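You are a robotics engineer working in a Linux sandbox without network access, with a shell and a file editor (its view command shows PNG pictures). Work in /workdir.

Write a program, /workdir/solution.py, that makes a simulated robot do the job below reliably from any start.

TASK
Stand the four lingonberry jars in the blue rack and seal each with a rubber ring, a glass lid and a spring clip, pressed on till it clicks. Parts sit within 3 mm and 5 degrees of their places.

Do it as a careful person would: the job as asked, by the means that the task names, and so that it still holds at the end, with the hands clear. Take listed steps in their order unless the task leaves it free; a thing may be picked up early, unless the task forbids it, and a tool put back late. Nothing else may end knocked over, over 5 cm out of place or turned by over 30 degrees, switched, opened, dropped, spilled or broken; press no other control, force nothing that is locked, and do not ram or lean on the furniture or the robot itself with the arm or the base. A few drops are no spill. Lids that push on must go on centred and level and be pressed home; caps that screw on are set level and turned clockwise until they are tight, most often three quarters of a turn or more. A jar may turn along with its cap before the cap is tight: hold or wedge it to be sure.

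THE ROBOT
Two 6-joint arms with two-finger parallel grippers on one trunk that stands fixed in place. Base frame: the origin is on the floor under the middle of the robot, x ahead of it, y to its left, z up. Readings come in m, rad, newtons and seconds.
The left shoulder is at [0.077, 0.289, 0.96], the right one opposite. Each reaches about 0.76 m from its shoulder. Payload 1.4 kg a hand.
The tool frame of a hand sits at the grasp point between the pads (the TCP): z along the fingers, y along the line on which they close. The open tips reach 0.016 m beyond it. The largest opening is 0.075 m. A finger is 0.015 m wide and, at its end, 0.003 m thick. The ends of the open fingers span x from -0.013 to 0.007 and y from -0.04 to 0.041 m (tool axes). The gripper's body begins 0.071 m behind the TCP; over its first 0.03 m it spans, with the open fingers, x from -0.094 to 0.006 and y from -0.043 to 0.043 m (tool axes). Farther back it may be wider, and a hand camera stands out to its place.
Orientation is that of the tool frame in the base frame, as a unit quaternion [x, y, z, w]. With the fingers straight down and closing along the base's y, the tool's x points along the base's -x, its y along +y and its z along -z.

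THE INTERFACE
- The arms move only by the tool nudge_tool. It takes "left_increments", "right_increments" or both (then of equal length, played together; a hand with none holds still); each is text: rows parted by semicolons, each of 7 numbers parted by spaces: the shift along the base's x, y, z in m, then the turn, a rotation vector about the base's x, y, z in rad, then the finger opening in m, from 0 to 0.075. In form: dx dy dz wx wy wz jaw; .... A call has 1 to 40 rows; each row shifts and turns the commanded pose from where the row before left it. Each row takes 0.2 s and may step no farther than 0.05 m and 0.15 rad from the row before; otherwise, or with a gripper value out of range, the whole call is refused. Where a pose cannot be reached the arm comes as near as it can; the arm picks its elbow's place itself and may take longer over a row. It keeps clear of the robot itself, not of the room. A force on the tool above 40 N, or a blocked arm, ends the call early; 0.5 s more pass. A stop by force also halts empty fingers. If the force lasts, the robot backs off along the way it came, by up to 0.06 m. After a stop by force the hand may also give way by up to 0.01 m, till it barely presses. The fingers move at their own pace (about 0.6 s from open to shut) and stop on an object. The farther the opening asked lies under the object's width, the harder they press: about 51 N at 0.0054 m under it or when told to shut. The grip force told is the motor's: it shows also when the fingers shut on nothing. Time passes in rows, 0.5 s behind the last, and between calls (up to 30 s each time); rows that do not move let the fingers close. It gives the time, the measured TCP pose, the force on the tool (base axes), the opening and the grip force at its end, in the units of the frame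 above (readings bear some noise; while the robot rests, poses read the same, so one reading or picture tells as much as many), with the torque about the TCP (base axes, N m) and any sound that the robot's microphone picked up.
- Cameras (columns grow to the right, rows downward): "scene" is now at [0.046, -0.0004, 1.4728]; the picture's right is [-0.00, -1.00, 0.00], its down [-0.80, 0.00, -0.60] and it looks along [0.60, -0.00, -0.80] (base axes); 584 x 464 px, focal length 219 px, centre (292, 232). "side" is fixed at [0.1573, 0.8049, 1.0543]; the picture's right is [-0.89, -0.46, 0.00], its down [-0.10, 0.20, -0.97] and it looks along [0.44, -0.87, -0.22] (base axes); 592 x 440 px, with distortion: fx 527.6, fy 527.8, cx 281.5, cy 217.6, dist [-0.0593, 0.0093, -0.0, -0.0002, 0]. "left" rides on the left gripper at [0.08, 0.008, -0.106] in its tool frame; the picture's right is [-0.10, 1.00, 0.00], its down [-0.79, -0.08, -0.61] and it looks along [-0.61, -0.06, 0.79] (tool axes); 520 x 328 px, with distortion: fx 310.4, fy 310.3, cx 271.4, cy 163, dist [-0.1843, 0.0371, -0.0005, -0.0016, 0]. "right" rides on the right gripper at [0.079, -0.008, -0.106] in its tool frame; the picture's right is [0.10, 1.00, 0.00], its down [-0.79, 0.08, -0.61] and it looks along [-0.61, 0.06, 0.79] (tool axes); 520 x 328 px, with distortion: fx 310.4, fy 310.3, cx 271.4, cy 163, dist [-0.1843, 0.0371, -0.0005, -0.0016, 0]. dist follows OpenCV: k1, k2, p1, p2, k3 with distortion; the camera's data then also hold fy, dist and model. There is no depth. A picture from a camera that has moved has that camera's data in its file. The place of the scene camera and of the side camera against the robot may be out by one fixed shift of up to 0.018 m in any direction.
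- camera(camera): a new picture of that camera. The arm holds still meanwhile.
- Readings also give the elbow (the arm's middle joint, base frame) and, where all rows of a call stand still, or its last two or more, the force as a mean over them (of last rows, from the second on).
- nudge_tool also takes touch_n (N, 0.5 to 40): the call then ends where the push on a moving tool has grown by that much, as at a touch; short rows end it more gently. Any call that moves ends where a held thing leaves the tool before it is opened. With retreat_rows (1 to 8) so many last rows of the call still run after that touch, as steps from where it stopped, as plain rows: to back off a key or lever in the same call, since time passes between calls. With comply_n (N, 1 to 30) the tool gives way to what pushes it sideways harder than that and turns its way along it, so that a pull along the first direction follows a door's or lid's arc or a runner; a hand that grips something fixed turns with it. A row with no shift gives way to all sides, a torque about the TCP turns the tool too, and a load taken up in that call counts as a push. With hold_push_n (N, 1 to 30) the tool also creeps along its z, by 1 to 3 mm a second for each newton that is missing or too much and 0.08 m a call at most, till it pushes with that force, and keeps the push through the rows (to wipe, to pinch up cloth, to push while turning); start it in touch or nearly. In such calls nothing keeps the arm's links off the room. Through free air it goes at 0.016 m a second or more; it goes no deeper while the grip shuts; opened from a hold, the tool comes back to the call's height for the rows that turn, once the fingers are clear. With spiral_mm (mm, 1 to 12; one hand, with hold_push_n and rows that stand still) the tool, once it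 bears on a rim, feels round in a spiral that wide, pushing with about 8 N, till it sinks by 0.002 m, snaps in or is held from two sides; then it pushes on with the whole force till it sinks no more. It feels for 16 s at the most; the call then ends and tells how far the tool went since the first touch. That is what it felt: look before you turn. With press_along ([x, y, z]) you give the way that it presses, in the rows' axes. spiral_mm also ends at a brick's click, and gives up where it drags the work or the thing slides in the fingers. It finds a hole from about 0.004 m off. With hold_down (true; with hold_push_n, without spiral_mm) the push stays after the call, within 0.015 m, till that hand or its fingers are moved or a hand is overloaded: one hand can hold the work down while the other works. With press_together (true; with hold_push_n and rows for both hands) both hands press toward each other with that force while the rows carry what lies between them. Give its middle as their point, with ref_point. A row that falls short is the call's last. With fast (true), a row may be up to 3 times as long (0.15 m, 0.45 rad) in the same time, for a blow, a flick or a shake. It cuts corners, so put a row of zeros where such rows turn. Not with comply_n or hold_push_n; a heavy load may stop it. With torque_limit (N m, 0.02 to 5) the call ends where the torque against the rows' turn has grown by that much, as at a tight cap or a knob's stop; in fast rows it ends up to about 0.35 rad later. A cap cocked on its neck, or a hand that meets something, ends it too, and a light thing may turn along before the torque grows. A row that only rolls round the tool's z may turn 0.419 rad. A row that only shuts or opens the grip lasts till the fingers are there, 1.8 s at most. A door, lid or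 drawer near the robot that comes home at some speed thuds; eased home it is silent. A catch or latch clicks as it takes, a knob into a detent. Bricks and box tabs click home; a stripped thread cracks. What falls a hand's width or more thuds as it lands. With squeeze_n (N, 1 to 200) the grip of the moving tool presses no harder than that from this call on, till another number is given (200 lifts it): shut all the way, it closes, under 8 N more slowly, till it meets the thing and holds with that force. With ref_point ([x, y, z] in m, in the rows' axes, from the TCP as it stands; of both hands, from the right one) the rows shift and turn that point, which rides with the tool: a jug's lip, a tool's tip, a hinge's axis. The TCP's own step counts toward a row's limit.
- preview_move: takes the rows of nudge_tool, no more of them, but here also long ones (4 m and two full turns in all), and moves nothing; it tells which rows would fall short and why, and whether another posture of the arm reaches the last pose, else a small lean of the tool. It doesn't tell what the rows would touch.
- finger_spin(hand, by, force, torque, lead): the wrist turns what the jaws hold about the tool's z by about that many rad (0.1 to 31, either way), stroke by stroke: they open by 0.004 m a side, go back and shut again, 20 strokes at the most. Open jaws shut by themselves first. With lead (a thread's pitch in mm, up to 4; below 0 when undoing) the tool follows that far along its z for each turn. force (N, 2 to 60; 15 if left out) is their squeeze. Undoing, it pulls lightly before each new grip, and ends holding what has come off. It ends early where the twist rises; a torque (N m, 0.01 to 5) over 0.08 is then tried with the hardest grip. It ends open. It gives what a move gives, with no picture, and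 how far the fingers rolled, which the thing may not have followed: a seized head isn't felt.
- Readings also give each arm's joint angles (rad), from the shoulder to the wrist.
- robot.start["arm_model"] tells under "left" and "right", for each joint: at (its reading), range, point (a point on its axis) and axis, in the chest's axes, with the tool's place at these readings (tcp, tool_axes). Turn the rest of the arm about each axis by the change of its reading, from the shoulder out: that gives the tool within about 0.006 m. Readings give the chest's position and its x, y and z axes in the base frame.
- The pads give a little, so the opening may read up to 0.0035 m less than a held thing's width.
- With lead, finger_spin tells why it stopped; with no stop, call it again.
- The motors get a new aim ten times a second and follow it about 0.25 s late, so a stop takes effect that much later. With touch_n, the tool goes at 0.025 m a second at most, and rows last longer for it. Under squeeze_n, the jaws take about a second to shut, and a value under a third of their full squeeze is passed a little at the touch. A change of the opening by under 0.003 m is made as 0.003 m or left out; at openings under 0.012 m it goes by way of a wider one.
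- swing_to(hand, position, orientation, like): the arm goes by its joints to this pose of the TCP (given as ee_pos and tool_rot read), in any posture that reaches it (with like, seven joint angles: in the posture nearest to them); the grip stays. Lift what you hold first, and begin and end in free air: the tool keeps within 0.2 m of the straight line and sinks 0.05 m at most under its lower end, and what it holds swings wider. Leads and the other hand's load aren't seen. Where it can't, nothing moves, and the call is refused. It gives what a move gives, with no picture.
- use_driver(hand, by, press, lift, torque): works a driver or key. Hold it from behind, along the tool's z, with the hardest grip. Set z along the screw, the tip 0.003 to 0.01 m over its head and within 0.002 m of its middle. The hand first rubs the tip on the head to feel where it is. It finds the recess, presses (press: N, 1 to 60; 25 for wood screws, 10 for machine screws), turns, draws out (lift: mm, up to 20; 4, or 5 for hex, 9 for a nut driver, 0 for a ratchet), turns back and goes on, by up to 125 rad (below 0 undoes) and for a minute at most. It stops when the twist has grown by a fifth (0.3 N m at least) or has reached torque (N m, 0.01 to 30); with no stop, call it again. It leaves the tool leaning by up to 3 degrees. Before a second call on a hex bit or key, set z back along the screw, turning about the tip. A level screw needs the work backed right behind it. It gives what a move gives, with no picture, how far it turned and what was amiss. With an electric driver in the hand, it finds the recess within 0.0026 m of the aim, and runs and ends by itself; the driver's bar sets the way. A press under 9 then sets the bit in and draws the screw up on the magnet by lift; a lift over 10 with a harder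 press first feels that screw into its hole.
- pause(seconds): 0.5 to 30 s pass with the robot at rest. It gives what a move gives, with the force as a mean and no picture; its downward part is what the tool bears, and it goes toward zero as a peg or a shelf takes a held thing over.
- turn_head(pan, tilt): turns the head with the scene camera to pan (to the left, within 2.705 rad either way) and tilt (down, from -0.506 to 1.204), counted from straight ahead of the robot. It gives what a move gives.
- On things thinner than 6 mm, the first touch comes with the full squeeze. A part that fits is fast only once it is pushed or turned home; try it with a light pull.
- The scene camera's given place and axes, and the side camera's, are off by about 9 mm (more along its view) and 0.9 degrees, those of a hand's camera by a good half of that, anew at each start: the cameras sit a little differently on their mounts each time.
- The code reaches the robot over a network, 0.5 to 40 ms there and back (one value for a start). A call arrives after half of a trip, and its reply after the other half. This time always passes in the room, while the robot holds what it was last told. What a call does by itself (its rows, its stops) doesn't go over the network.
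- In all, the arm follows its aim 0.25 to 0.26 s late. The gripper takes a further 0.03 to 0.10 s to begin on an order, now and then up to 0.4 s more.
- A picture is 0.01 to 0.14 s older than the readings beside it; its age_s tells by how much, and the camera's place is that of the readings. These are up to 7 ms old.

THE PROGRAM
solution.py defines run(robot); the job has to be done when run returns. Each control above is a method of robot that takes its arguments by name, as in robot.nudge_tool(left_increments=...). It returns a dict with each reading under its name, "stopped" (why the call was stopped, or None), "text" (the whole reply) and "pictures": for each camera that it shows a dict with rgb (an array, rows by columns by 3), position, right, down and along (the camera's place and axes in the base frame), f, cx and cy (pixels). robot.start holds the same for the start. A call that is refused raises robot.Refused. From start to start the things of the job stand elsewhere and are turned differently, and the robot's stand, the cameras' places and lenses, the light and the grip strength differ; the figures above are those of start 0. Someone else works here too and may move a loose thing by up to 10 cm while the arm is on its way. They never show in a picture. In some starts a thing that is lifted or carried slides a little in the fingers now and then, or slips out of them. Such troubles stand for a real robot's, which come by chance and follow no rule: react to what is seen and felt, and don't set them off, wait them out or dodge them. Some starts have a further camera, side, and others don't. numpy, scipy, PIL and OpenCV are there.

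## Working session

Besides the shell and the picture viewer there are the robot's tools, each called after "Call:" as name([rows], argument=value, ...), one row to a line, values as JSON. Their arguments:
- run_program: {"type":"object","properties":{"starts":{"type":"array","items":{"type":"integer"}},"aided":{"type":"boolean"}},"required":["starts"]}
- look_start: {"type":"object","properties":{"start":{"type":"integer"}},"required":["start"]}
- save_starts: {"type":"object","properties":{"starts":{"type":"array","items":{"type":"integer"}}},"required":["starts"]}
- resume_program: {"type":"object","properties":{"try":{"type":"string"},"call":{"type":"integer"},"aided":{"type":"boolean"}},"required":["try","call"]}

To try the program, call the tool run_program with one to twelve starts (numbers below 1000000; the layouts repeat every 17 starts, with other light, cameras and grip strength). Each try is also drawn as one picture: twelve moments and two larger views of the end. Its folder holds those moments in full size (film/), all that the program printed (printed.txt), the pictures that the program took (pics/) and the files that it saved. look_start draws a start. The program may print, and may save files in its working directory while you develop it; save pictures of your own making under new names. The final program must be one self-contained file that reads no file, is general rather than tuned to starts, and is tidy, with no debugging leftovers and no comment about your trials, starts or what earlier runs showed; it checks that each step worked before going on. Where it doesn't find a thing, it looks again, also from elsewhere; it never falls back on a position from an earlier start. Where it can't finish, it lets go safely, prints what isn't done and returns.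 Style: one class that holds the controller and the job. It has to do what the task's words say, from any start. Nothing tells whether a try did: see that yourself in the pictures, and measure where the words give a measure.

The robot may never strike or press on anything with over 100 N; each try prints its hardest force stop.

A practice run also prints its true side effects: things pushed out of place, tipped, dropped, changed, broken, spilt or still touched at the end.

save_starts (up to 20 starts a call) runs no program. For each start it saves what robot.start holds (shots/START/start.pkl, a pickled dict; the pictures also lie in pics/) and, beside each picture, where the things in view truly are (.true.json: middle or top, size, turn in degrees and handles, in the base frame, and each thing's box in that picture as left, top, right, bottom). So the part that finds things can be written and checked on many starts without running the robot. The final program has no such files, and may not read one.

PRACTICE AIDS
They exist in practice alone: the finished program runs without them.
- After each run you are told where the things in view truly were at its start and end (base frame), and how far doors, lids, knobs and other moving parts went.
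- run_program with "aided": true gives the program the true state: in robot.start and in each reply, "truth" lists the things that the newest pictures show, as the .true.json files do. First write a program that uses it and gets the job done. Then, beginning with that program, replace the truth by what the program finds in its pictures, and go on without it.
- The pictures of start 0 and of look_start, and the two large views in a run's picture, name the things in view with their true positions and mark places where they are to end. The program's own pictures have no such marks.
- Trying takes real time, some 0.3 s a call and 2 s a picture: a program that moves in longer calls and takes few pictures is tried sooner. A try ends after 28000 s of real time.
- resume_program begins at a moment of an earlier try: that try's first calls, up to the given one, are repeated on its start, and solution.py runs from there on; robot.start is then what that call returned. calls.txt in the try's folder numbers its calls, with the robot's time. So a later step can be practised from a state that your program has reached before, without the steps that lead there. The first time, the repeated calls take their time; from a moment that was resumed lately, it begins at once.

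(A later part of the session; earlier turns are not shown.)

```bash
cd /workdir && sed -n 420,800p solution.py
```

```text
        keep = (side_seen | end_seen) if creases else (side_seen != end_seen)
        points.append(radius * round_[keep] + UP * height)
        tangents.append(np.cross(UP, round_[keep]))
        outward.append(round_[keep] if end_seen else np.tile(UP * sense, (keep.sum(), 1)))
    if np.hypot(*eye[:2]) > 1.5 * radius:
        heights = np.arange(bottom + spacing / 2, top, spacing)[:, None]
        for sense in (-1, 1):
            out = turn(UP * sense * np.arccos(radius / np.hypot(*eye[:2]))) @ unit(flat(eye))
            points.append(radius * out + UP * heights)
            tangents.append(UP + 0 * heights)
            outward.append(out + 0 * heights)
    points, tangents, outward = np.vstack(points), np.vstack(tangents), np.vstack(outward)
    return points, tangents * np.sign((np.cross(tangents, outward) * (points - eye)).sum(1))[:, None]


def crossing(eye, points, height):
    """Where the line from each point to the eye passes this height; far away if it doesn't."""
    share = (height - points[:, 2:]) / (eye[2] - points[:, 2:] + 1e-9)
    return np.where((share > 1e-3) & (share < 1), points + (eye - points) * share, 9.0)


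def unless_behind(eye, curve, *drums):
    """The part of a curve that no drum (radius, bottom, top) hides."""
    points, tangents = curve
    seen = np.ones(len(points), bool)
    for radius, bottom, top in drums:
        for height in np.linspace(bottom, top, int((top - bottom) / 0.005) + 2):
            seen &= np.linalg.norm(crossing(eye, points, height)[:, :2], axis=1) > radius - 0.0002
    return points[seen], tangents[seen]


def hoop(eye, radius, height, spacing=0.004):
    round_ = circle(int(2 * np.pi * radius / spacing) + 8)
    return radius * round_ + UP * height, np.cross(UP, round_) * np.sign(eye[2] - height)


def redness(colours):
    return np.log((colours[..., 0] + 12) / (colours[..., 1] + 12))


def greenness(colours):
    return -redness(colours)


# Drums are (radius, bottom, top) in their part's frame. A clip's leg is a strip along a profile of (radius, 0, height).
FRUIT, HEAP = MM * np.array([(24.4, 4.9, 54.2), (18.2, 54.2, 67.2)])
FLANGE, GLASS = MM * np.array([(29.0, 60.0, 63.1), (26.4, 1.3, 60.0)])
RING, RING_HOLE = MM * np.array([28.85, 0.6, 2.6]), 0.0225
LID = MM * np.array([27.8, 1.0, 11.3])
KNOB, HUB = MM * np.array([(7.6, 32.2, 44.1), (11.0, 26.5, 27.5)])
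LEG, LEG_SIDE = MM * np.array([(11.0, 0, 25.8), (28.1, 0, 25.8), (30.8, 0, 23.0), (30.1, 0, 2.9), (33.9, 0, 0)]), 0.0046
CLIP_YAWS = np.arange(0, 120, 10) * DEG

# The convex pieces of each part, for what it hides.
PIECES = {"jar": [BODY["jar"]], "lid": [BODY["lid"]],
          "ring": [cylinder(0.0035, 0, 0.003, 6) + spot for spot in circle(40, WALL)],
          "clip": [cylinder(0.0115, 0.026, 0.045)]
          + [np.vstack([piece - Y * 0.005, piece + Y * 0.005]) @ turn(UP * yaw * DEG)
             for piece in (LEG[:2], LEG[1:]) for yaw in (0, 120, 240)]}


def only(keep, curve):
    return curve[0][keep], curve[1][keep]


def jar_outline(eye):
    """From above, the glass and the fruit's top. From the side, where the glass hardly shows, the fruit alone.
    In between, glare hides the colour of the fruit's top, and its sides show instead."""
    slope = (eye[2] - HEAP[2]) / (np.hypot(*eye[:2]) + 1e-9)
    fruit, heap = drum(eye, *FRUIT, spacing=0.003), drum(eye, *HEAP, spacing=0.003)
    if slope > 0.4:
        body = (unless_behind(eye, hoop(eye, FRUIT[0], FRUIT[2], 0.003), HEAP) if slope > 0.7
                else only(fruit[1][:, 2] != 0, fruit))
        return [(*unless_behind(eye, drum(eye, *FLANGE), FRUIT, HEAP), None, 0.05),
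                (*unless_behind(eye, drum(eye, *GLASS), FLANGE), None, 0.05),
                (*body, redness, 0.06), (*hoop(eye, HEAP[0], HEAP[2], 0.003), redness if slope > 0.9 else None, 0.06)]
    beside_heap = np.abs(fruit[0] @ unit(np.cross(UP, eye))) > HEAP[0]
    base = hoop(eye, GLASS[0], GLASS[1], 0.0015)
    base_shows = (base[0] @ flat(eye) > 0.3 * GLASS[0] * np.hypot(*eye[:2])) & (eye[2] < -0.15 * np.hypot(*eye[:2]))
    return [(*only(beside_heap | (fruit[0][:, 2] < FRUIT[2] - 1e-4), fruit), redness, 0.06),
            (*unless_behind(eye, only(heap[0][:, 2] > HEAP[1] + 1e-4, heap), FRUIT), redness, 0.06),
            (*only(base_shows, base), None, 0.12)]


def held_jar_outline(eye):
    """One outline for all the ways in which a jar may hang in the hand, so that their fits can be compared."""
    def open_topped(radius, bottom, top):
        curve = drum(eye, radius, bottom, top, spacing=0.003)
        return only(curve[0][:, 2] < top - 1e-4, curve)

    if eye[2] - HEAP[2] < -0.2 * np.hypot(*eye[:2]):
        return jar_outline(eye)
    heap, flange = drum(eye, *HEAP, spacing=0.003), hoop(eye, FLANGE[0], FLANGE[2])
    return [(*unless_behind(eye, open_topped(*GLASS), FLANGE), None, 0.05), (*open_topped(*FRUIT), None, 0.06),
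            (*only(heap[1][:, 2] != 0, heap), redness, 0.06), (*hoop(eye, HEAP[0], HEAP[2], 0.003), None, 0.06),
            (*only(flange[0] @ flat(eye) > 0, flange), None, 0.05)]


def lid_outline(eye):
    return [(*hoop(eye, LID[0], LID[2], 0.003), greenness, 0.05),
            (*unless_behind(eye, drum(eye, LID[0], 0, LID[1]), (LID[0], 0.003, LID[2])), None, 0.05)]


def ring_outline(eye):
    """The outside, and the near edge of the hole: a peg or a jar's neck may hide the far one."""
    inner, tangents = hoop(eye, RING_HOLE, RING[2] if eye[2] > 0 else RING[1], 0.003)
    near = (inner - eye)[:, :2] * inner[:, :2] @ (1, 1) < 0.2 * RING_HOLE * np.hypot(*eye[:2])
    return [(*drum(eye, *RING, spacing=0.003), redness, 0.08), (inner[near], -tangents[near], redness, 0.08)]


def clip_outline(eye):
    strip = [(a + (b - a) * share + Y * LEG_SIDE * side, b - a) for a, b, count in zip(LEG, LEG[1:], (7, 1, 3, 2))
             for share in (np.arange(count) + 0.5) / count for side in (-1, 1)]
    strip += [(corner + Y * LEG_SIDE * share, Y) for corner in LEG[1:] for share in (-0.4, 0.4)]
    points, tangents = (np.array(column) for column in zip(*strip))
    turns = [turn(UP * i * 2 * np.pi / 3) for i in range(3)]
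    points, tangents = np.vstack([points @ each.T for each in turns]), np.vstack([tangents @ each.T for each in turns])
    covered = np.zeros(len(points), bool)
    for each in turns:
        over = crossing(eye, points, LEG[1, 2]) @ each
        under_leg = (over[:, 0] > 0) & (over[:, 0] < LEG[2, 0]) & (np.abs(over[:, 1]) < LEG_SIDE)
        covered |= under_leg & (points[:, 2] < LEG[2, 2])
    return [(*unless_behind(eye, only(~covered, (points, tangents)), KNOB, HUB), None, 0.04),
            (*unless_behind(eye, hoop(eye, *HUB[:2]), KNOB), None, 0.04),
            (*drum(eye, *KNOB, creases=True, spacing=0.003), None, 0.04)]


def stack_outline(count):
    """A jar in its well with the first parts on it: `count` is 1 for the jar alone, 2 with ring, 3 with lid too."""
    ring_at, lid_at = (UP * (PARTS[kind].seat - PARTS["jar"].seat) for kind in ("ring", "lid"))
    floor = PLATE - PARTS["jar"].seat

    def outline(eye):
        well = [(*unless_behind(eye, drum(eye, RIM_OUTER, floor, floor + RIM_HEIGHT), GLASS, FLANGE), None, 0.1)]
        if count == 1:
            return well + jar_outline(eye)
        rim, tangents = drum(eye - ring_at, *RING, spacing=0.002)
        curves = [unless_behind(eye, drum(eye, *GLASS), (FLANGE[0], FLANGE[1], lid_at[2])), (rim + ring_at, tangents)]
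        if count == 2:
            return well + [(*curve, None, 0.05) for curve in curves + [hoop(eye, HEAP[0], HEAP[2], 0.003)]]
        lid = LID[0], lid_at[2], lid_at[2] + LID[2]
        return (well + [(*unless_behind(eye, curve, lid), None, 0.05) for curve in curves]
                + [(*hoop(eye, lid[0], lid[2], 0.002), greenness, 0.05)])

    return outline


OUTLINE = {"jar": jar_outline, "ring": ring_outline, "lid": lid_outline, "clip": clip_outline}


# ---------------------------------------------------------------- finding things

def blue_disc(view, near, within):
    """The middle of the blue patch that best matches the rack's plate, or None. Cameras differ in how blue it shows."""
    tones, options = blueness(cv2.GaussianBlur(view.rgb, (0, 0), 1)), []
    for least in (0.2, 0.1, 0.0, -0.1):
        blue = ((tones > least) & (view.hidden == 0)).astype(np.uint8)
        blue = cv2.morphologyEx(blue, cv2.MORPH_OPEN, np.ones((3, 3)))
        for pixels in blobs(cv2.morphologyEx(blue, cv2.MORPH_CLOSE, np.ones((5, 5))), 400):
            rim = on_level(view, cv2.convexHull(pixels.astype(np.int32))[:, 0], PLATE)[:, :2].astype(np.float32)
            middle, radius = cv2.minEnclosingCircle(rim / MM)
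            middle = np.r_[np.array(middle) * MM, PLATE]
            mismatch = abs(radius * MM / PLATE_RADIUS - 1) + abs(cv2.contourArea(rim) / (np.pi * PLATE_RADIUS ** 2) - 1)
            if apart(middle, near) < within and mismatch < 0.7 and np.median(tones[pixels[:, 1], pixels[:, 0]]) > 0.15:
                options.append((mismatch + apart(middle, near), middle))
    return min(options, key=lambda option: option[0])[1] if options else None


def find_rack(view, near):
    """The full pose of the empty rack in a picture whose own pose is still rough, or None."""
    middle = blue_disc(view, near, 0.15)
    if middle is None:
        return None
    plate = align([view], plate_outline, middle, np.eye(3), [0.02] * 3 + [0.05, 0.05, 0.001], (20, 12, 8, 5))
    rims = np.vstack([well + circle(24, (RIM_INNER + RIM_OUTER) / 2, RIM_HEIGHT) for well in well_places()])
    blurred = blueness(cv2.GaussianBlur(view.rgb, (0, 0), 2))
    frames = [plate.frame @ turn(UP * yaw) for yaw in np.arange(-45, 45, 3) * DEG]
    frame = min(frames, key=lambda frame: sample(blurred, project(view, plate.position + rims @ frame.T)).mean())
    found = align([view], lambda eye: rack_outline(eye, blueness), plate.position, frame, [0.02] * 3 + [0.1] * 3,
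                  (10, 7, 5, 3, 2, 2))
    return found if found.fit > 0.55 and found.seen > 150 else None


def edge_field(view):
    """For each pixel, the direction of its edge as a doubled angle, scaled from 0 (no edge) to 1 (a clear one)."""
    if not hasattr(view, "field"):
        levels = np.log(view.rgb + 15)
        grey = levels.mean(2, keepdims=True)
        bands = np.dstack([cv2.GaussianBlur(grey, (0, 0), 0.8), 2 * cv2.GaussianBlur(levels - grey, (0, 0), 1.1)])
        across, down = cv2.Sobel(bands, -1, 1, 0), cv2.Sobel(bands, -1, 0, 1)
        power = (across ** 2 + down ** 2).sum(2)
        field = np.dstack([(across ** 2 - down ** 2).sum(2), 2 * (across * down).sum(2)])
        view.field = field / (power + 3 * np.median(power[view.hidden == 0]) + 1e-4)[..., None]
    return view.field * (view.hidden == 0)[..., None]


def template(view, outline, position, frame):
    """A body's outline in a picture: its pixels, and what the edge field should be there."""
    curves = outline((view.origin - position) @ frame)
    points, tangents = np.vstack([curve[0] for curve in curves]), np.vstack([curve[1] for curve in curves])
    pixels = project(view, position + points @ frame.T)
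    along = unit(project(view, position + (points + 1e-4 * unit(tangents)) @ frame.T) - pixels)
    return pixels, np.stack([along[:, 1] ** 2 - along[:, 0] ** 2, -2 * along[:, 0] * along[:, 1]], 1)


def agreement(views, outline, position, frame):
    """How well the pictures' edges run along a body's outline: about 0 by chance, 1 at best."""
    total, count = 0.0, 0.0
    for view in views:
        pixels, wanted = template(view, outline, position, frame)
        seen = in_sight(view, pixels)
        total += (sample(edge_field(view), pixels) * wanted)[seen].sum()
        count += seen.sum() + 0.3 * (~seen).sum()
    return total / count


def slide_over(view, outline, poses, radius):
    """Shifts each pose's outline over the picture. Gives (agreement, position, frame) at its best shift, best first."""
    pad = 200
    field = cv2.copyMakeBorder(cv2.GaussianBlur(edge_field(view), (0, 0), 1), pad, pad, pad, pad, cv2.BORDER_CONSTANT)
    found = []
    for position, frame in poses:
        middle = position + frame[:, 2] * 0.02
        reach = int(min(radius * view.focal[0] / np.linalg.norm(middle - view.origin), 80)) + 1
        pixels, wanted = template(view, outline, position, frame)
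        scores = np.zeros((2 * reach + 1, 2 * reach + 1), np.float32)
        for (column, row), weights in zip(pixels.round().astype(int) + pad - reach, wanted.astype(np.float32)):
            patch = field[max(row, 0):row + len(scores), max(column, 0):column + len(scores)]
            if patch.shape[:2] == scores.shape:
                scores += patch @ weights
        shift = np.array(np.unravel_index(scores.argmax(), scores.shape))[::-1] - reach
        moved = on_level(view, project(view, middle) + shift, middle[2]) - middle
        found.append((scores.max() / len(pixels), position + moved, frame))
    return sorted(found, key=lambda option: -option[0])


def resting_poses(kind, place):
    """The ways in which a part may rest near this place: level, astride a board's edge, or on its side."""
    place = flat(place)
    if kind == "ring":
        return ([(place + UP * height, np.eye(3)) for height in (ON_PUCK, BOARD, TABLE)]
                + [(place + UP * ON_PUCK, turn(axis * tilt * DEG)) for tilt in (14, 30) for axis in circle(tilt // 2)])
    lean, ways = {"jar": (14 * DEG, 16), "lid": (17 * DEG, 8), "clip": (12 * DEG, 6)}[kind]
    stances = [(place + UP * height, np.eye(3)) for height in (BOARD, TABLE)]
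    stances += [(place + UP * (TABLE + 0.007), turn(axis * lean)) for axis in circle(ways)]
    if kind == "clip":
        return [(position, frame @ turn(UP * yaw)) for position, frame in stances for yaw in CLIP_YAWS]
    if kind == "jar":
        stances = [(place + UP * position[2] - flat(frame[:, 2]) * 0.06, frame) for position, frame in stances]
        stances += [(place + UP * (height + 0.027) - flat(axis) * 0.036, tilt_to(unit(axis + UP * 0.04)))
                    for axis in circle(72) for height in (TABLE, BOARD)]
    return stances


def seated_poses(kind, seat):
    """The ways in which a part may lie on a jar."""
    if kind == "clip":
        return [(seat + UP * rise, turn(UP * yaw)) for rise in (0, 0.008) for yaw in CLIP_YAWS]
    return [(seat, np.eye(3))] + [(seat + UP * 0.005, turn(axis * tilt * DEG))
                                  for tilt in (12, 26) for axis in circle(tilt // 2)]


def tilt_of(frame):
    return angle_between(UP, frame[:, 2])


def is_level(frame):
    return tilt_of(frame) < 6 * DEG


def levelled(frame):
    return tilt_to(frame[:, 2]).T @ frame


def top_of(thing):
    return thing.position + thing.frame[:, 2] * PARTS[thing.kind].top


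def middle_of(thing):
    return thing.position + thing.frame @ BODY[thing.kind].mean(0) if is_lying(thing) else top_of(thing)


def is_lying(thing):
    return thing.kind == "jar" and thing.frame[2, 2] < 0.5


def is_on_peg(thing):
    return thing.kind == "ring" and bool(abs(thing.position[2] - ON_PUCK) < 0.008)


def is_stuck(thing):
    """Whether a ring sits on its peg so that no finger gets inside it."""
    return is_on_peg(thing) and (tilt_of(thing.frame) < HANG - 10 * DEG or thing.missed)


def peg_of(ring):
    return flat(ring.position) - flat(ring.frame[:, 2]) * HANG_SHIFT / np.sin(HANG) + UP * ON_PUCK


def hanging(peg, low):
    """The pose of a ring that hangs aslant on this peg, with its low side in this direction."""
    return peg + low * HANG_SHIFT, turn(np.cross(UP, low) * HANG)


def points_of(thing):
    return thing.position + BODY[thing.kind] @ thing.frame.T


def fit_part(views, kind, position, frame, spread, outline=None):
    """Aligns a part's outline and scores how well it fits."""
    outline = outline or OUTLINE[kind]
    found = align(views, outline, position, frame, spread, (4, 3, 2, 2))
    found.kind, found.score = kind, np.sqrt(max(agreement(views, outline, found.position, found.frame), 0) * found.fit)
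    return found


def squareness(view, jar):
    """How much redder a lying jar's outline is in the corners at its foot than in those at its neck."""
    aside = unit(np.cross(UP, (view.origin - jar.position) @ jar.frame)) * (FRUIT[0] + HEAP[0]) / 2
    corners = np.array([[sense * aside + UP * (height + rise) for sense in (-1, 1) for rise in (0, 0.002, 0.004)]
                        for height in (0.008, 0.06)])
    foot, neck = redness(sample(view.rgb, project(view, jar.position + corners @ jar.frame.T))).mean(1)
    return np.clip(foot - neck, -0.4, 0.4)


def locate_jar(view, poses, radius):
    """The best fit of a jar. Its outline says little of its slope, so each stance is fitted nearly as it is."""
    ranked = slide_over(view, jar_outline, poses, radius)
    options = []
    for least, most, count in ((0, 6, 2), (6, 60, 4), (60, 180, 8)):
        stances = [option[1:] for option in ranked if least * DEG <= tilt_of(option[2]) < most * DEG][:count]
        options += [fit_part([view], "jar", *stance, [0.005, 0.005, 0.003, 0.01, 0.01, 0.03]) for stance in stances]
    return max(options, key=lambda jar: jar.score + (0.2 * squareness(view, jar) - 0.05 if is_lying(jar)
                                                     else 0.03 * is_level(jar.frame)))


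def locate(view, kind, poses, radius, tries=5):
    """The best fit of a part among these poses, each shifted by up to `radius`. A level one is preferred. One that lies
    deep in the table has taken a reflection inside the part for its outline."""
    def rating(found):
        sunk = max(TABLE - 0.008 - points_of(found)[:, 2].min(), 0)
        steep = kind == "ring" and tilt_of(found.frame) > HANG + 5 * DEG
        return found.score + 0.05 * is_level(found.frame) - 0.15 * steep - 20 * sunk

    if kind == "jar":
        return locate_jar(view, poses, radius)
    ranked = slide_over(view, OUTLINE[kind], poses, radius)
    level = [option for option in ranked[tries:] if is_level(option[2])]
    return max((fit_part([view], kind, position, frame, [0.005] * 3 + [0.1] * 3)
                for _, position, frame in ranked[:tries] + level[:1]), key=rating)


def at_rest(views, found, heights):
    """Fits a level part again, knowing that it stands at one of these heights. Rounded edges make a part look a little
    smaller, and so lower, than it is."""
    seen_at = found.position[2] + (0.0035 if found.kind == "lid" else 0.0012)
    height = min(heights, key=lambda height: abs(height - seen_at))
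    if not is_level(found.frame) or abs(height - seen_at) > 0.008:
        return found
    top, eye, rise = top_of(found), views[-1].origin, PARTS[found.kind].top
    position = eye + (top - eye) * (height + rise - eye[2]) / (top[2] - eye[2]) - UP * rise
    return fit_part(views, found.kind, position, levelled(found.frame), [0.005, 0.005, 0.0003, 0.003, 0.003, 0.1])


def has_colour(view, found):
    """Whether a jar's fruit and a ring's wall show red, and a lid green, where the fit has them."""
    def red(points, percentile):
        pixels = project(view, found.position + points @ found.frame.T)
        values = redness(sample(view.rgb, pixels))[in_sight(view, pixels)]
        return np.percentile(values, percentile) if len(values) > 8 else np.nan

    on_jar = found.position[2] > PARTS["ring"].seat - 0.015
    if found.kind == "jar":
        return red(np.vstack([cylinder(0.012, 0.055, 0.066), circle(12, 0.012, 0.035)]), 85) > 0.42
    if found.kind == "ring":
        wall = red(circle(24, WALL, RING[2]), 30)
        return wall > 0.25 and (on_jar or wall > red(circle(24, 0.012, RING[2]), 50) + 0.2)
    most = 0.25 if on_jar else np.fmax(0.12, red(circle(24, 0.036), 50) - 0.08)
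    return found.kind == "clip" or red(circle(24, 0.0255, LID[2]), 40) < most
```

```bash
cd /workdir && wc -l src/* && cat src/c_arm.py
```

```text
   567 src/a_base.py
   301 src/b_vis.py
   380 src/c_arm.py
   167 src/d_find.py
   143 src/d_plan.py
   194 src/d_take.py
   148 src/d_zput.py
   139 src/d_zzjob.py
  2039 total


# ---------------------------------------------------------------- the controller and the job

class Preserver:
    def __init__(self, robot):
        self.robot = robot
        self.reading = robot.start
        self.heard = ""
        self.stage = None
        self.rack = None
        self.rack_sightings = []
        self.things = []
        self.pegs = []
        self.vacated = []
        self.unseen = np.zeros(SPOTS.shape[:2])
        self.surveys = 0
        self.wells = [Record(place=place, stack=[], failures=0) for place in well_places()]
        self.arms = [self.make_arm("left", 1), self.make_arm("right", -1)]

    def make_arm(self, name, side):
        arm = Record(name=name, side=side, flaws=np.zeros(15), bias=np.zeros(6), jaw=OPEN, load=None, parked=False,
                     anchored=False)
        position, frame = arm.command = arm.aim = self.measured(arm)
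        view = arm.blank = make_view(self.robot.start["pictures"][name])
        arm.mount = (view.origin - position) @ frame, frame.T @ view.axes
        return arm

    # ------------------------------------------------------------ moving

    def measured(self, arm):
        return np.array(self.reading[arm.name + "_ee_pos"]), from_quaternion(self.reading[arm.name + "_tool_rot"])

    def joints(self, arm):
        return inverse(arm.side, *self.measured(arm))[0]

    def pose(self, arm):
        """Where the tool truly is, as far as the arm's flaws are known."""
        return true_pose(arm.side, self.joints(arm), arm.flaws)

    def opening(self, arm):
        return self.reading[arm.name + "_gripper_width"]

    def motor_angles(self, arm, position, frame):
        q = inverse(arm.side, position - arm.flaws[12:], frame)[0]
        return q - joint_errors(arm.side, q, arm.flaws)

    def slack(self, arm, position, frame):
        """How far, in about rad, a pose lies within the arm's reach; below zero it lies outside."""
        q, stretch = inverse(arm.side, position - arm.flaws[12:], frame)
        q = q - joint_errors(arm.side, q, arm.flaws)
        return min(np.min(q - JOINT_LOW) - 0.04, np.min(JOINT_HIGH - q) - 0.04, 7 * (stretch - 0.007))

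    def anchor(self, arm):
        """Rows count from the commanded pose, which no reading tells and which shifts where the arm falls short of it.
        So it is set anew, to where the arm stands, after each stop and each long move."""
        position, orientation = self.reading[arm.name + "_ee_pos"], self.reading[arm.name + "_tool_rot"]
        like = self.reading[arm.name + "_joint angles"]
        with suppress(self.robot.Refused):
            self.reading = self.robot.swing_to(hand=arm.name, position=position, orientation=orientation, like=like)
            arm.command, arm.anchored = (np.array(position), from_quaternion(orientation)), not self.reading["stopped"]

    def send(self, arm, targets, jaws=None, **options):
        """Plays one row for each set of motor angles. Tells whether all of them ran."""
        if not arm.anchored:
            self.anchor(arm)
        rows, arm.parked = [], False
        position, frame = arm.command
        for q, jaw in zip(targets, jaws or [arm.jaw] * len(targets)):
            new_position, new_frame = forward(arm.side, q)
            step = np.r_[new_position - position, turn_between(frame, new_frame)]
            parts = int(max(np.linalg.norm(step[:3]) / 0.049, np.linalg.norm(step[3:]) / 0.148)) + 1
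            rows += [" ".join(f"{value:.6f}" for value in (*step / parts, jaw))] * parts
            position, frame, arm.jaw = new_position, new_frame, jaw
        for first in range(0, len(rows), 40):
            options[arm.name + "_increments"] = ";".join(rows[first:first + 40])
            self.reading = self.robot.nudge_tool(**options)
            self.heard += "".join(line for line in self.reading["text"].splitlines() if line.startswith("heard"))
            if self.reading["stopped"] or "out of reach" in self.reading["text"]:
                arm.command, arm.aim, arm.anchored = self.measured(arm), self.pose(arm), False
                return False
        arm.command = position, frame
        return True

    def grip(self, arm, jaw, force=200):
        return self.send(arm, [inverse(arm.side, *arm.command)[0]], [jaw], squeeze_n=force)

    def line(self, arm, position, frame, step):
        """Motor angles along the straight line from the present aim to a new one."""
        start, start_frame = arm.aim
        rotation = turn_between(start_frame, frame)
        count = int(max(np.linalg.norm(position - start) / step, np.linalg.norm(rotation) / 0.08)) + 1
        arm.aim = position, frame
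        return [self.motor_angles(arm, start + (position - start) * share, turn(rotation * share) @ start_frame)
                for share in np.arange(1, count + 1) / count]

    def glide(self, arm, position, frame=None, step=0.005, fade=FADE):
        """A precise straight move. A small dither keeps the joints from sticking, and fades out at the end."""
        path = self.line(arm, position, arm.aim[1] if frame is None else frame, step)
        shake, sizes = dither(arm.side, path[-1]), (1.15,) * len(path) + fade + (0,)
        path += path[-1:] * (len(sizes) - len(path))
        return self.send(arm, [q + arm.bias + shake * size * (-1) ** i for i, (q, size) in enumerate(zip(path, sizes))])

    def pushed(self, arm, path):
        """The path from the present reading, with each moving joint led by its dead band."""
        lead = np.abs(dither(arm.side, path[0])) * np.clip((path[-1] - path[0]) / 0.002, -1, 1)
        return [q + arm.bias + 0.8 * lead for q in path[1:]]

    def slide(self, arm, shift, step=0.015):
        """A smooth straight move without dither."""
        start = self.motor_angles(arm, *arm.aim)
        return self.send(arm, self.pushed(arm, [start] + self.line(arm, arm.aim[0] + shift, arm.aim[1], step)))

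    def sweep(self, arm, poses):
        """Motor angles through these poses, even in the joints and short enough for one row each."""
        corners = [self.motor_angles(arm, *pose) for pose in poses]
        path = []
        for first, second in zip(corners, corners[1:]):
            (start, start_frame), (end, end_frame) = forward(arm.side, first), forward(arm.side, second)
            turned = max(np.linalg.norm(turn_between(start_frame, end_frame)), np.abs(second - first).max())
            count = int(max(np.linalg.norm(end - start) / 0.035, turned / 0.13)) + 1
            path += [first + (second - first) * i / count for i in range(1, count + 1)]
        return path

    def raised(self, arm, pose, height):
        """The pose lifted to at least this height, and drawn toward the arm's own circle as far as needed."""
        position, frame = pose
        position = flat(position) + UP * max(position[2], height)
        outward = unit(flat(position - shoulder(arm.side)))
        inward = outward * np.sign(apart(position, shoulder(arm.side)) - 0.3)
        for back in np.arange(0, 0.15, 0.01):
            if self.slack(arm, position - inward * back, frame) > 0:
                return position - inward * back, frame
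        return pose

    def travel(self, arm, position, frame):
        """A quick move through free air, as low as the things on the table allow."""
        start, goal = arm.aim, (position, frame)
        obstacles = self.obstacles()
        wanted = min([0.025] + [self.room(arm, *pose, obstacles) - 0.002 for pose in (start, goal)])
        options = []
        for height in np.arange(min(start[0][2], position[2]), 1.01, 0.015).tolist() + [1.01]:
            corners = [start, self.raised(arm, start, height), self.raised(arm, goal, height), goal]
            path = self.sweep(arm, corners)
            poses = [true_pose(arm.side, q, arm.flaws) for q in path]
            room = min(self.room(arm, *pose, obstacles)
                       - min(0.025, wanted + 0.5 * min(apart(pose[0], start[0]), apart(pose[0], position)))
                       for pose in poses)
            options.append((room, path))
            if room >= 0:
                break
        arm.aim = goal
        path = max(options, key=lambda option: option[0])[1]
        done = self.send(arm, [q + arm.bias for q in path])
        arm.anchored = False
        return done

    def park(self, arm):
        position = np.array([0.27, 0.46 * arm.side, 0.99])
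        arm.parked = arm.parked or self.travel(arm, position, hand_frame(bearing(arm.side, position), 0))

    def make_way(self, arm):
        """Parks the other arm."""
        self.park(self.arms[arm.side > 0])

    def holds(self, arm):
        if arm.load is None:
            return False
        narrowest, widest = PARTS[arm.load.thing.kind].widths
        return 0.91 * narrowest < self.opening(arm) < widest

    def check(self, arm, done=True):
        """Gives up the present move if the load is gone or the arm was stopped."""
        if arm.load and not self.holds(arm):
            raise RuntimeError(f"the {arm.load.thing.kind} is not in the hand")
        if not done:
            raise RuntimeError(f"the arm was stopped: {self.reading['stopped'] or 'out of reach'}")

    def steady(self, arm, position, frame, tolerance=0.001):
        """Glides to a pose in free air until the readings agree with it. What is left between them is made up for in
        later moves."""
        for _ in range(3):
            self.check(arm, self.glide(arm, position, frame, 0.008))
            lag = self.motor_angles(arm, position, frame) - self.joints(arm)
            arm.bias = np.clip(arm.bias + 0.8 * lag, -0.03, 0.03)
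            error = np.linalg.norm((self.pose(arm)[0] - position) * (1, 1, 0.6))
            if error < tolerance:
                return
        if error > 0.008:
            arm.bias, arm.anchored = np.zeros(6), False
            raise RuntimeError("the arm doesn't get to where it is sent")

    def rise(self, arm, height, step):
        """Lifts the hand straight up, drawing it in where the arm would not reach."""
        self.check(arm, self.slide(arm, UP * 0.02, min(step, 0.012)))
        position = self.raised(arm, arm.aim, arm.aim[0][2] + height - 0.02)[0]
        self.check(arm, self.slide(arm, position - arm.aim[0], step))

    # ------------------------------------------------------------ room for the hand

    def obstacles(self, *without):
        """Upright cylinders (x, y, radius, top) for the hand to keep clear of, save these things and their pegs."""
        found = [(*shoulder(arm.side)[:2], 0.065, 1.05) for arm in self.arms]
        if self.rack and all(apart(thing.position, self.rack.position) > PLATE_RADIUS for thing in without):
            found.append((*self.rack.position[:2], PLATE_RADIUS, PLATE + 0.034))
        found += [(*peg[:2], 0.024, ON_PUCK + 0.005) for peg in self.pegs
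                  if not any(is_on_peg(thing) and apart(thing.position, peg) < 0.03 for thing in without)]
        without += tuple(arm.load.thing for arm in self.arms if arm.load)
        for thing in self.things:
            if not any(thing is other for other in without):
                points = points_of(thing)
                middle = points.mean(0)
                found.append((*middle[:2], np.linalg.norm((points - middle)[:, :2], axis=1).max(), points[:, 2].max()))
        return np.array(found)

    def room(self, arm, position, frame, obstacles, opening=None):
        """The least gap to the obstacles, the boards and the robot's base plate: of the hand as it is, with its load,
        or of the bare hand at a given opening."""
        points = [HAND] + finger_points(arm.jaw if opening is None else opening)
        if arm.load and opening is None:
            points.append(arm.load.position + BODY[arm.load.thing.kind] @ arm.load.frame.T)
        points = position + np.vstack(points) @ frame.T
        beside = np.linalg.norm(points[:, None, :2] - obstacles[:, :2], axis=2) - obstacles[:, 2]
        gaps = np.maximum(beside, points[:, 2:] - obstacles[:, 3])
        return min(gaps.min(), np.maximum(points[:, 0] - BASE_FRONT, points[:, 2] - BASE_TOP).min(),
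                   points[:len(HAND), 2].min() - BOARD)

    # ------------------------------------------------------------ looking

    def picture(self, arm):
        """A picture of the hand's camera, placed in the room by the arm's true pose."""
        view = make_view(self.robot.camera(camera=arm.name)["pictures"][arm.name])
        view.joints, view.opening = self.joints(arm), self.opening(arm)
        return self.placed(arm, view)

    def placed(self, arm, view):
        position, frame = view.tool = true_pose(arm.side, view.joints, arm.flaws)
        view.origin, view.axes = position + frame @ arm.mount[0], frame @ arm.mount[1]
        view.hidden = np.zeros_like(view.hidden)
        for points in finger_points(view.opening) + [PALM]:
            paint(view.hidden, view, position + points @ frame.T)
        view.hidden = cv2.dilate(view.hidden, np.ones((9, 9), np.uint8))
        return view

    def masked(self, arm, view, things=()):
        """The picture without the robot's base plate, the hand's load and these things."""
        rows, columns = view.hidden.shape
        grid = np.dstack(np.meshgrid(np.arange(4, columns, 8), np.arange(4, rows, 8)))
        plate = on_level(view, grid, min(BASE_TOP - 0.03, view.origin[2]))[..., 0] < BASE_FRONT
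        hidden = cv2.resize(plate.astype(np.uint8), (columns, rows), interpolation=cv2.INTER_NEAREST)
        for thing in things:
            paint(hidden, view, points_of(thing))
        for piece in PIECES[arm.load.thing.kind] if arm.load else ():
            paint(hidden, view, view.tool[0] + (arm.load.position + piece @ arm.load.frame.T) @ view.tool[1].T)
        return changed(view, hidden=view.hidden | cv2.dilate(hidden, np.ones((5, 5), np.uint8)))

    def toward(self, arm, view, place):
        """The picture without the load and the things that stand between the camera and a place."""
        return self.masked(arm, view, [thing for thing in self.things if apart(thing.position, place) > 0.045
                                       and apart(thing.position, view.origin) < apart(place, view.origin)
                                       and not (arm.load and thing is arm.load.thing)])

    def look_near(self, arm, position, frame, points):
        """Takes a picture of some points from near a pose and turned like it, so that the arm's errors are the same."""
        obstacles, options = self.obstacles(), []
        for shift in product((0, 0.04), (0, -0.04, 0.04, -0.075, 0.075), (-0.065, -0.1, -0.135), (0, 0.035)):
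            look = self.raised(arm, (position + frame @ shift[:3] + UP * shift[3], frame), 0)
            if self.slack(arm, *look) > 0:
                view = self.placed(arm, changed(arm.blank, joints=self.motor_angles(arm, *look), opening=arm.jaw))
                view = self.toward(arm, view, points.mean(0))
                shown = in_sight(view, project(view, points)).mean()
                options.append((8 * np.linalg.norm(look[0] - position) - 2.5 * shown
                                - 100 * min(self.room(arm, *look, obstacles), 0.022), look))
        if not options:
            raise RuntimeError("there is no place to look from")
        look = min(options, key=lambda option: option[0])[1]
        self.check(arm, self.travel(arm, *look))
        self.steady(arm, *look, np.inf)
        return self.picture(arm)

    def vantage(self, arm, target, distance, yaw, lean):
        """The pose from which the target shows above the fingertips in the hand's picture."""
        frame = hand_frame(bearing(arm.side, target) + yaw, lean)
        origin, axes = arm.mount
        return target - frame @ (origin + distance * unit(axes[:, 2] - 0.22 * axes[:, 1])), frame

    def look_at(self, arm, target, distance, yaw=0.0, lean=0.0, lowest=0.86):
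        """Takes a picture of a place, from as near to the wished yaw and lean as the arm can get."""
        self.make_way(arm)
        options = []
        obstacles = self.obstacles()
        for more_yaw in np.arange(-90, 91, 15) * DEG:
            for more_lean in np.arange(-30, 41, 5) * DEG:
                for farther in (0, 0.03, 0.06, 0.1):
                    position, frame = self.vantage(arm, target, distance + farther, yaw + more_yaw, lean + more_lean)
                    cost = abs(more_yaw) + 2 * abs(more_lean) + 8 * farther
                    if position[2] >= lowest and self.slack(arm, position, frame) > 0:
                        options.append((cost, position, frame))
        for _, position, frame in sorted(options, key=lambda option: option[0]):
            eye = position + frame @ arm.mount[0]
            edge = eye[0] + (target[0] - 0.05 - eye[0]) * max(eye[2] - BASE_TOP, 0) / (eye[2] - target[2])
            if edge > BASE_FRONT and self.room(arm, position, frame, obstacles) > 0.03:
                self.travel(arm, position, frame)
                self.grip(arm, arm.jaw)
                return self.picture(arm)
        return None

    # ------------------------------------------------------------ calibration

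    def find_fingers(self, arm, views):
        """Finds how the camera truly sits on the hand, from where the open fingers show."""
        view = changed(views[0], rgb=np.max([view.rgb for view in views], 0), origin=arm.mount[0], axes=arm.mount[1],
                       hidden=np.zeros_like(views[0].hidden))
        found = align([view], finger_outline(OPEN), np.zeros(3), np.eye(3), [0.008] * 6,
                      (40, 30, 20, 14, 8, 5, 3, 2, 2))
        if found.fit > 0.6:
            arm.mount = (view.origin - found.position) @ found.frame, found.frame.T @ view.axes
        return found.fit > 0.6

    def calibrate(self):
        """Fits both arms' flaws, and the rack's place, to all sightings of the rack."""
        def rack_pose(x):
            return np.array([x[30], x[31], PLATE]), turn(UP * x[32])

        def residual(x):
            rack, rack_frame = rack_pose(x)
            errors = []
            for arm, q, offset, relative in self.rack_sightings:
                position, frame = true_pose(arm.side, q, x[:15] if arm.side > 0 else x[15:30])
                camera = frame @ arm.mount[1]
                seen = turn(UP * round(turn_between(camera @ relative, rack_frame)[2] / (np.pi / 2)) * np.pi / 2)
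                seen = seen @ camera @ relative
                errors += [(position + frame @ arm.mount[0] + camera @ offset - rack) / MM,
                           np.cross(rack_frame.T, seen.T).sum(0) / 2 / 0.004]
            return np.concatenate(errors)

        spread = np.r_[np.tile([0.03] * 6 + [0.05] * 6 + [0.005] * 3, 2), 1, 1, 1]
        x = np.r_[self.arms[0].flaws, self.arms[1].flaws, self.rack.position[:2], yaw_of(self.rack.frame)]
        for scale in (30, 5, 1, 1):
            x = solve(residual, x, spread, scale, 1)
        self.rack.position, self.rack.frame = rack_pose(x)
        for arm, flaws in zip(self.arms, (x[:15], x[15:30])):
            aim = self.motor_angles(arm, *arm.aim)
            arm.flaws = flaws
            arm.aim = true_pose(arm.side, aim, flaws)

    def learn_arm(self, arm):
        """Looks at the rack from several postures to learn how far the arm truly lies from its readings."""
        fingers_found, views, count = False, [], 0
        postures = [(0, 0, 0.33), (45, -10, 0.3), (-45, 10, 0.3), (0, 25, 0.33), (0, -15, 0.3), (20, 10, 0.36),
                    (-20, 0, 0.36), (30, -15, 0.4), (-30, 15, 0.4), (60, 10, 0.33), (-60, -10, 0.33)]
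        for yaw, lean, distance in postures:
            view = self.look_at(arm, self.rack.position, distance, yaw * DEG, lean * DEG, 0.88 if count else 0.92)
            if view is None:
                continue
            views.append(view)
            if len(views) <= 3 or not fingers_found:
                fingers_found = self.find_fingers(arm, views)
            found = find_rack(self.placed(arm, view), self.rack.position)
            if found:
                if not self.rack_sightings:
                    self.rack.frame = turn(UP * yaw_of(found.frame))
                self.rack_sightings.append((arm, view.joints, (found.position - view.origin) @ view.axes,
                                            view.axes.T @ found.frame))
                self.calibrate()
                count += 1
            if count >= 4 and fingers_found:
                return
        if count < 2 or not fingers_found:
            raise RuntimeError(f"the {arm.name} hand's camera doesn't show the rack and the fingers well enough")

    def spot_rack(self):
        """Finds the rack's rough place with the head's camera."""
        for pan, tilt in ((0, 1.05), (0.3, 1.2), (-0.3, 1.2), (0, 0.85)):
            self.reading = self.robot.turn_head(pan=pan, tilt=tilt)
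            middle = blue_disc(make_view(self.robot.camera(camera="scene")["pictures"]["scene"]), X * 0.4, 0.45)
            if middle is not None:
                self.rack = Record(position=middle, frame=np.eye(3))
                return
        raise RuntimeError("the rack can't be seen")
```

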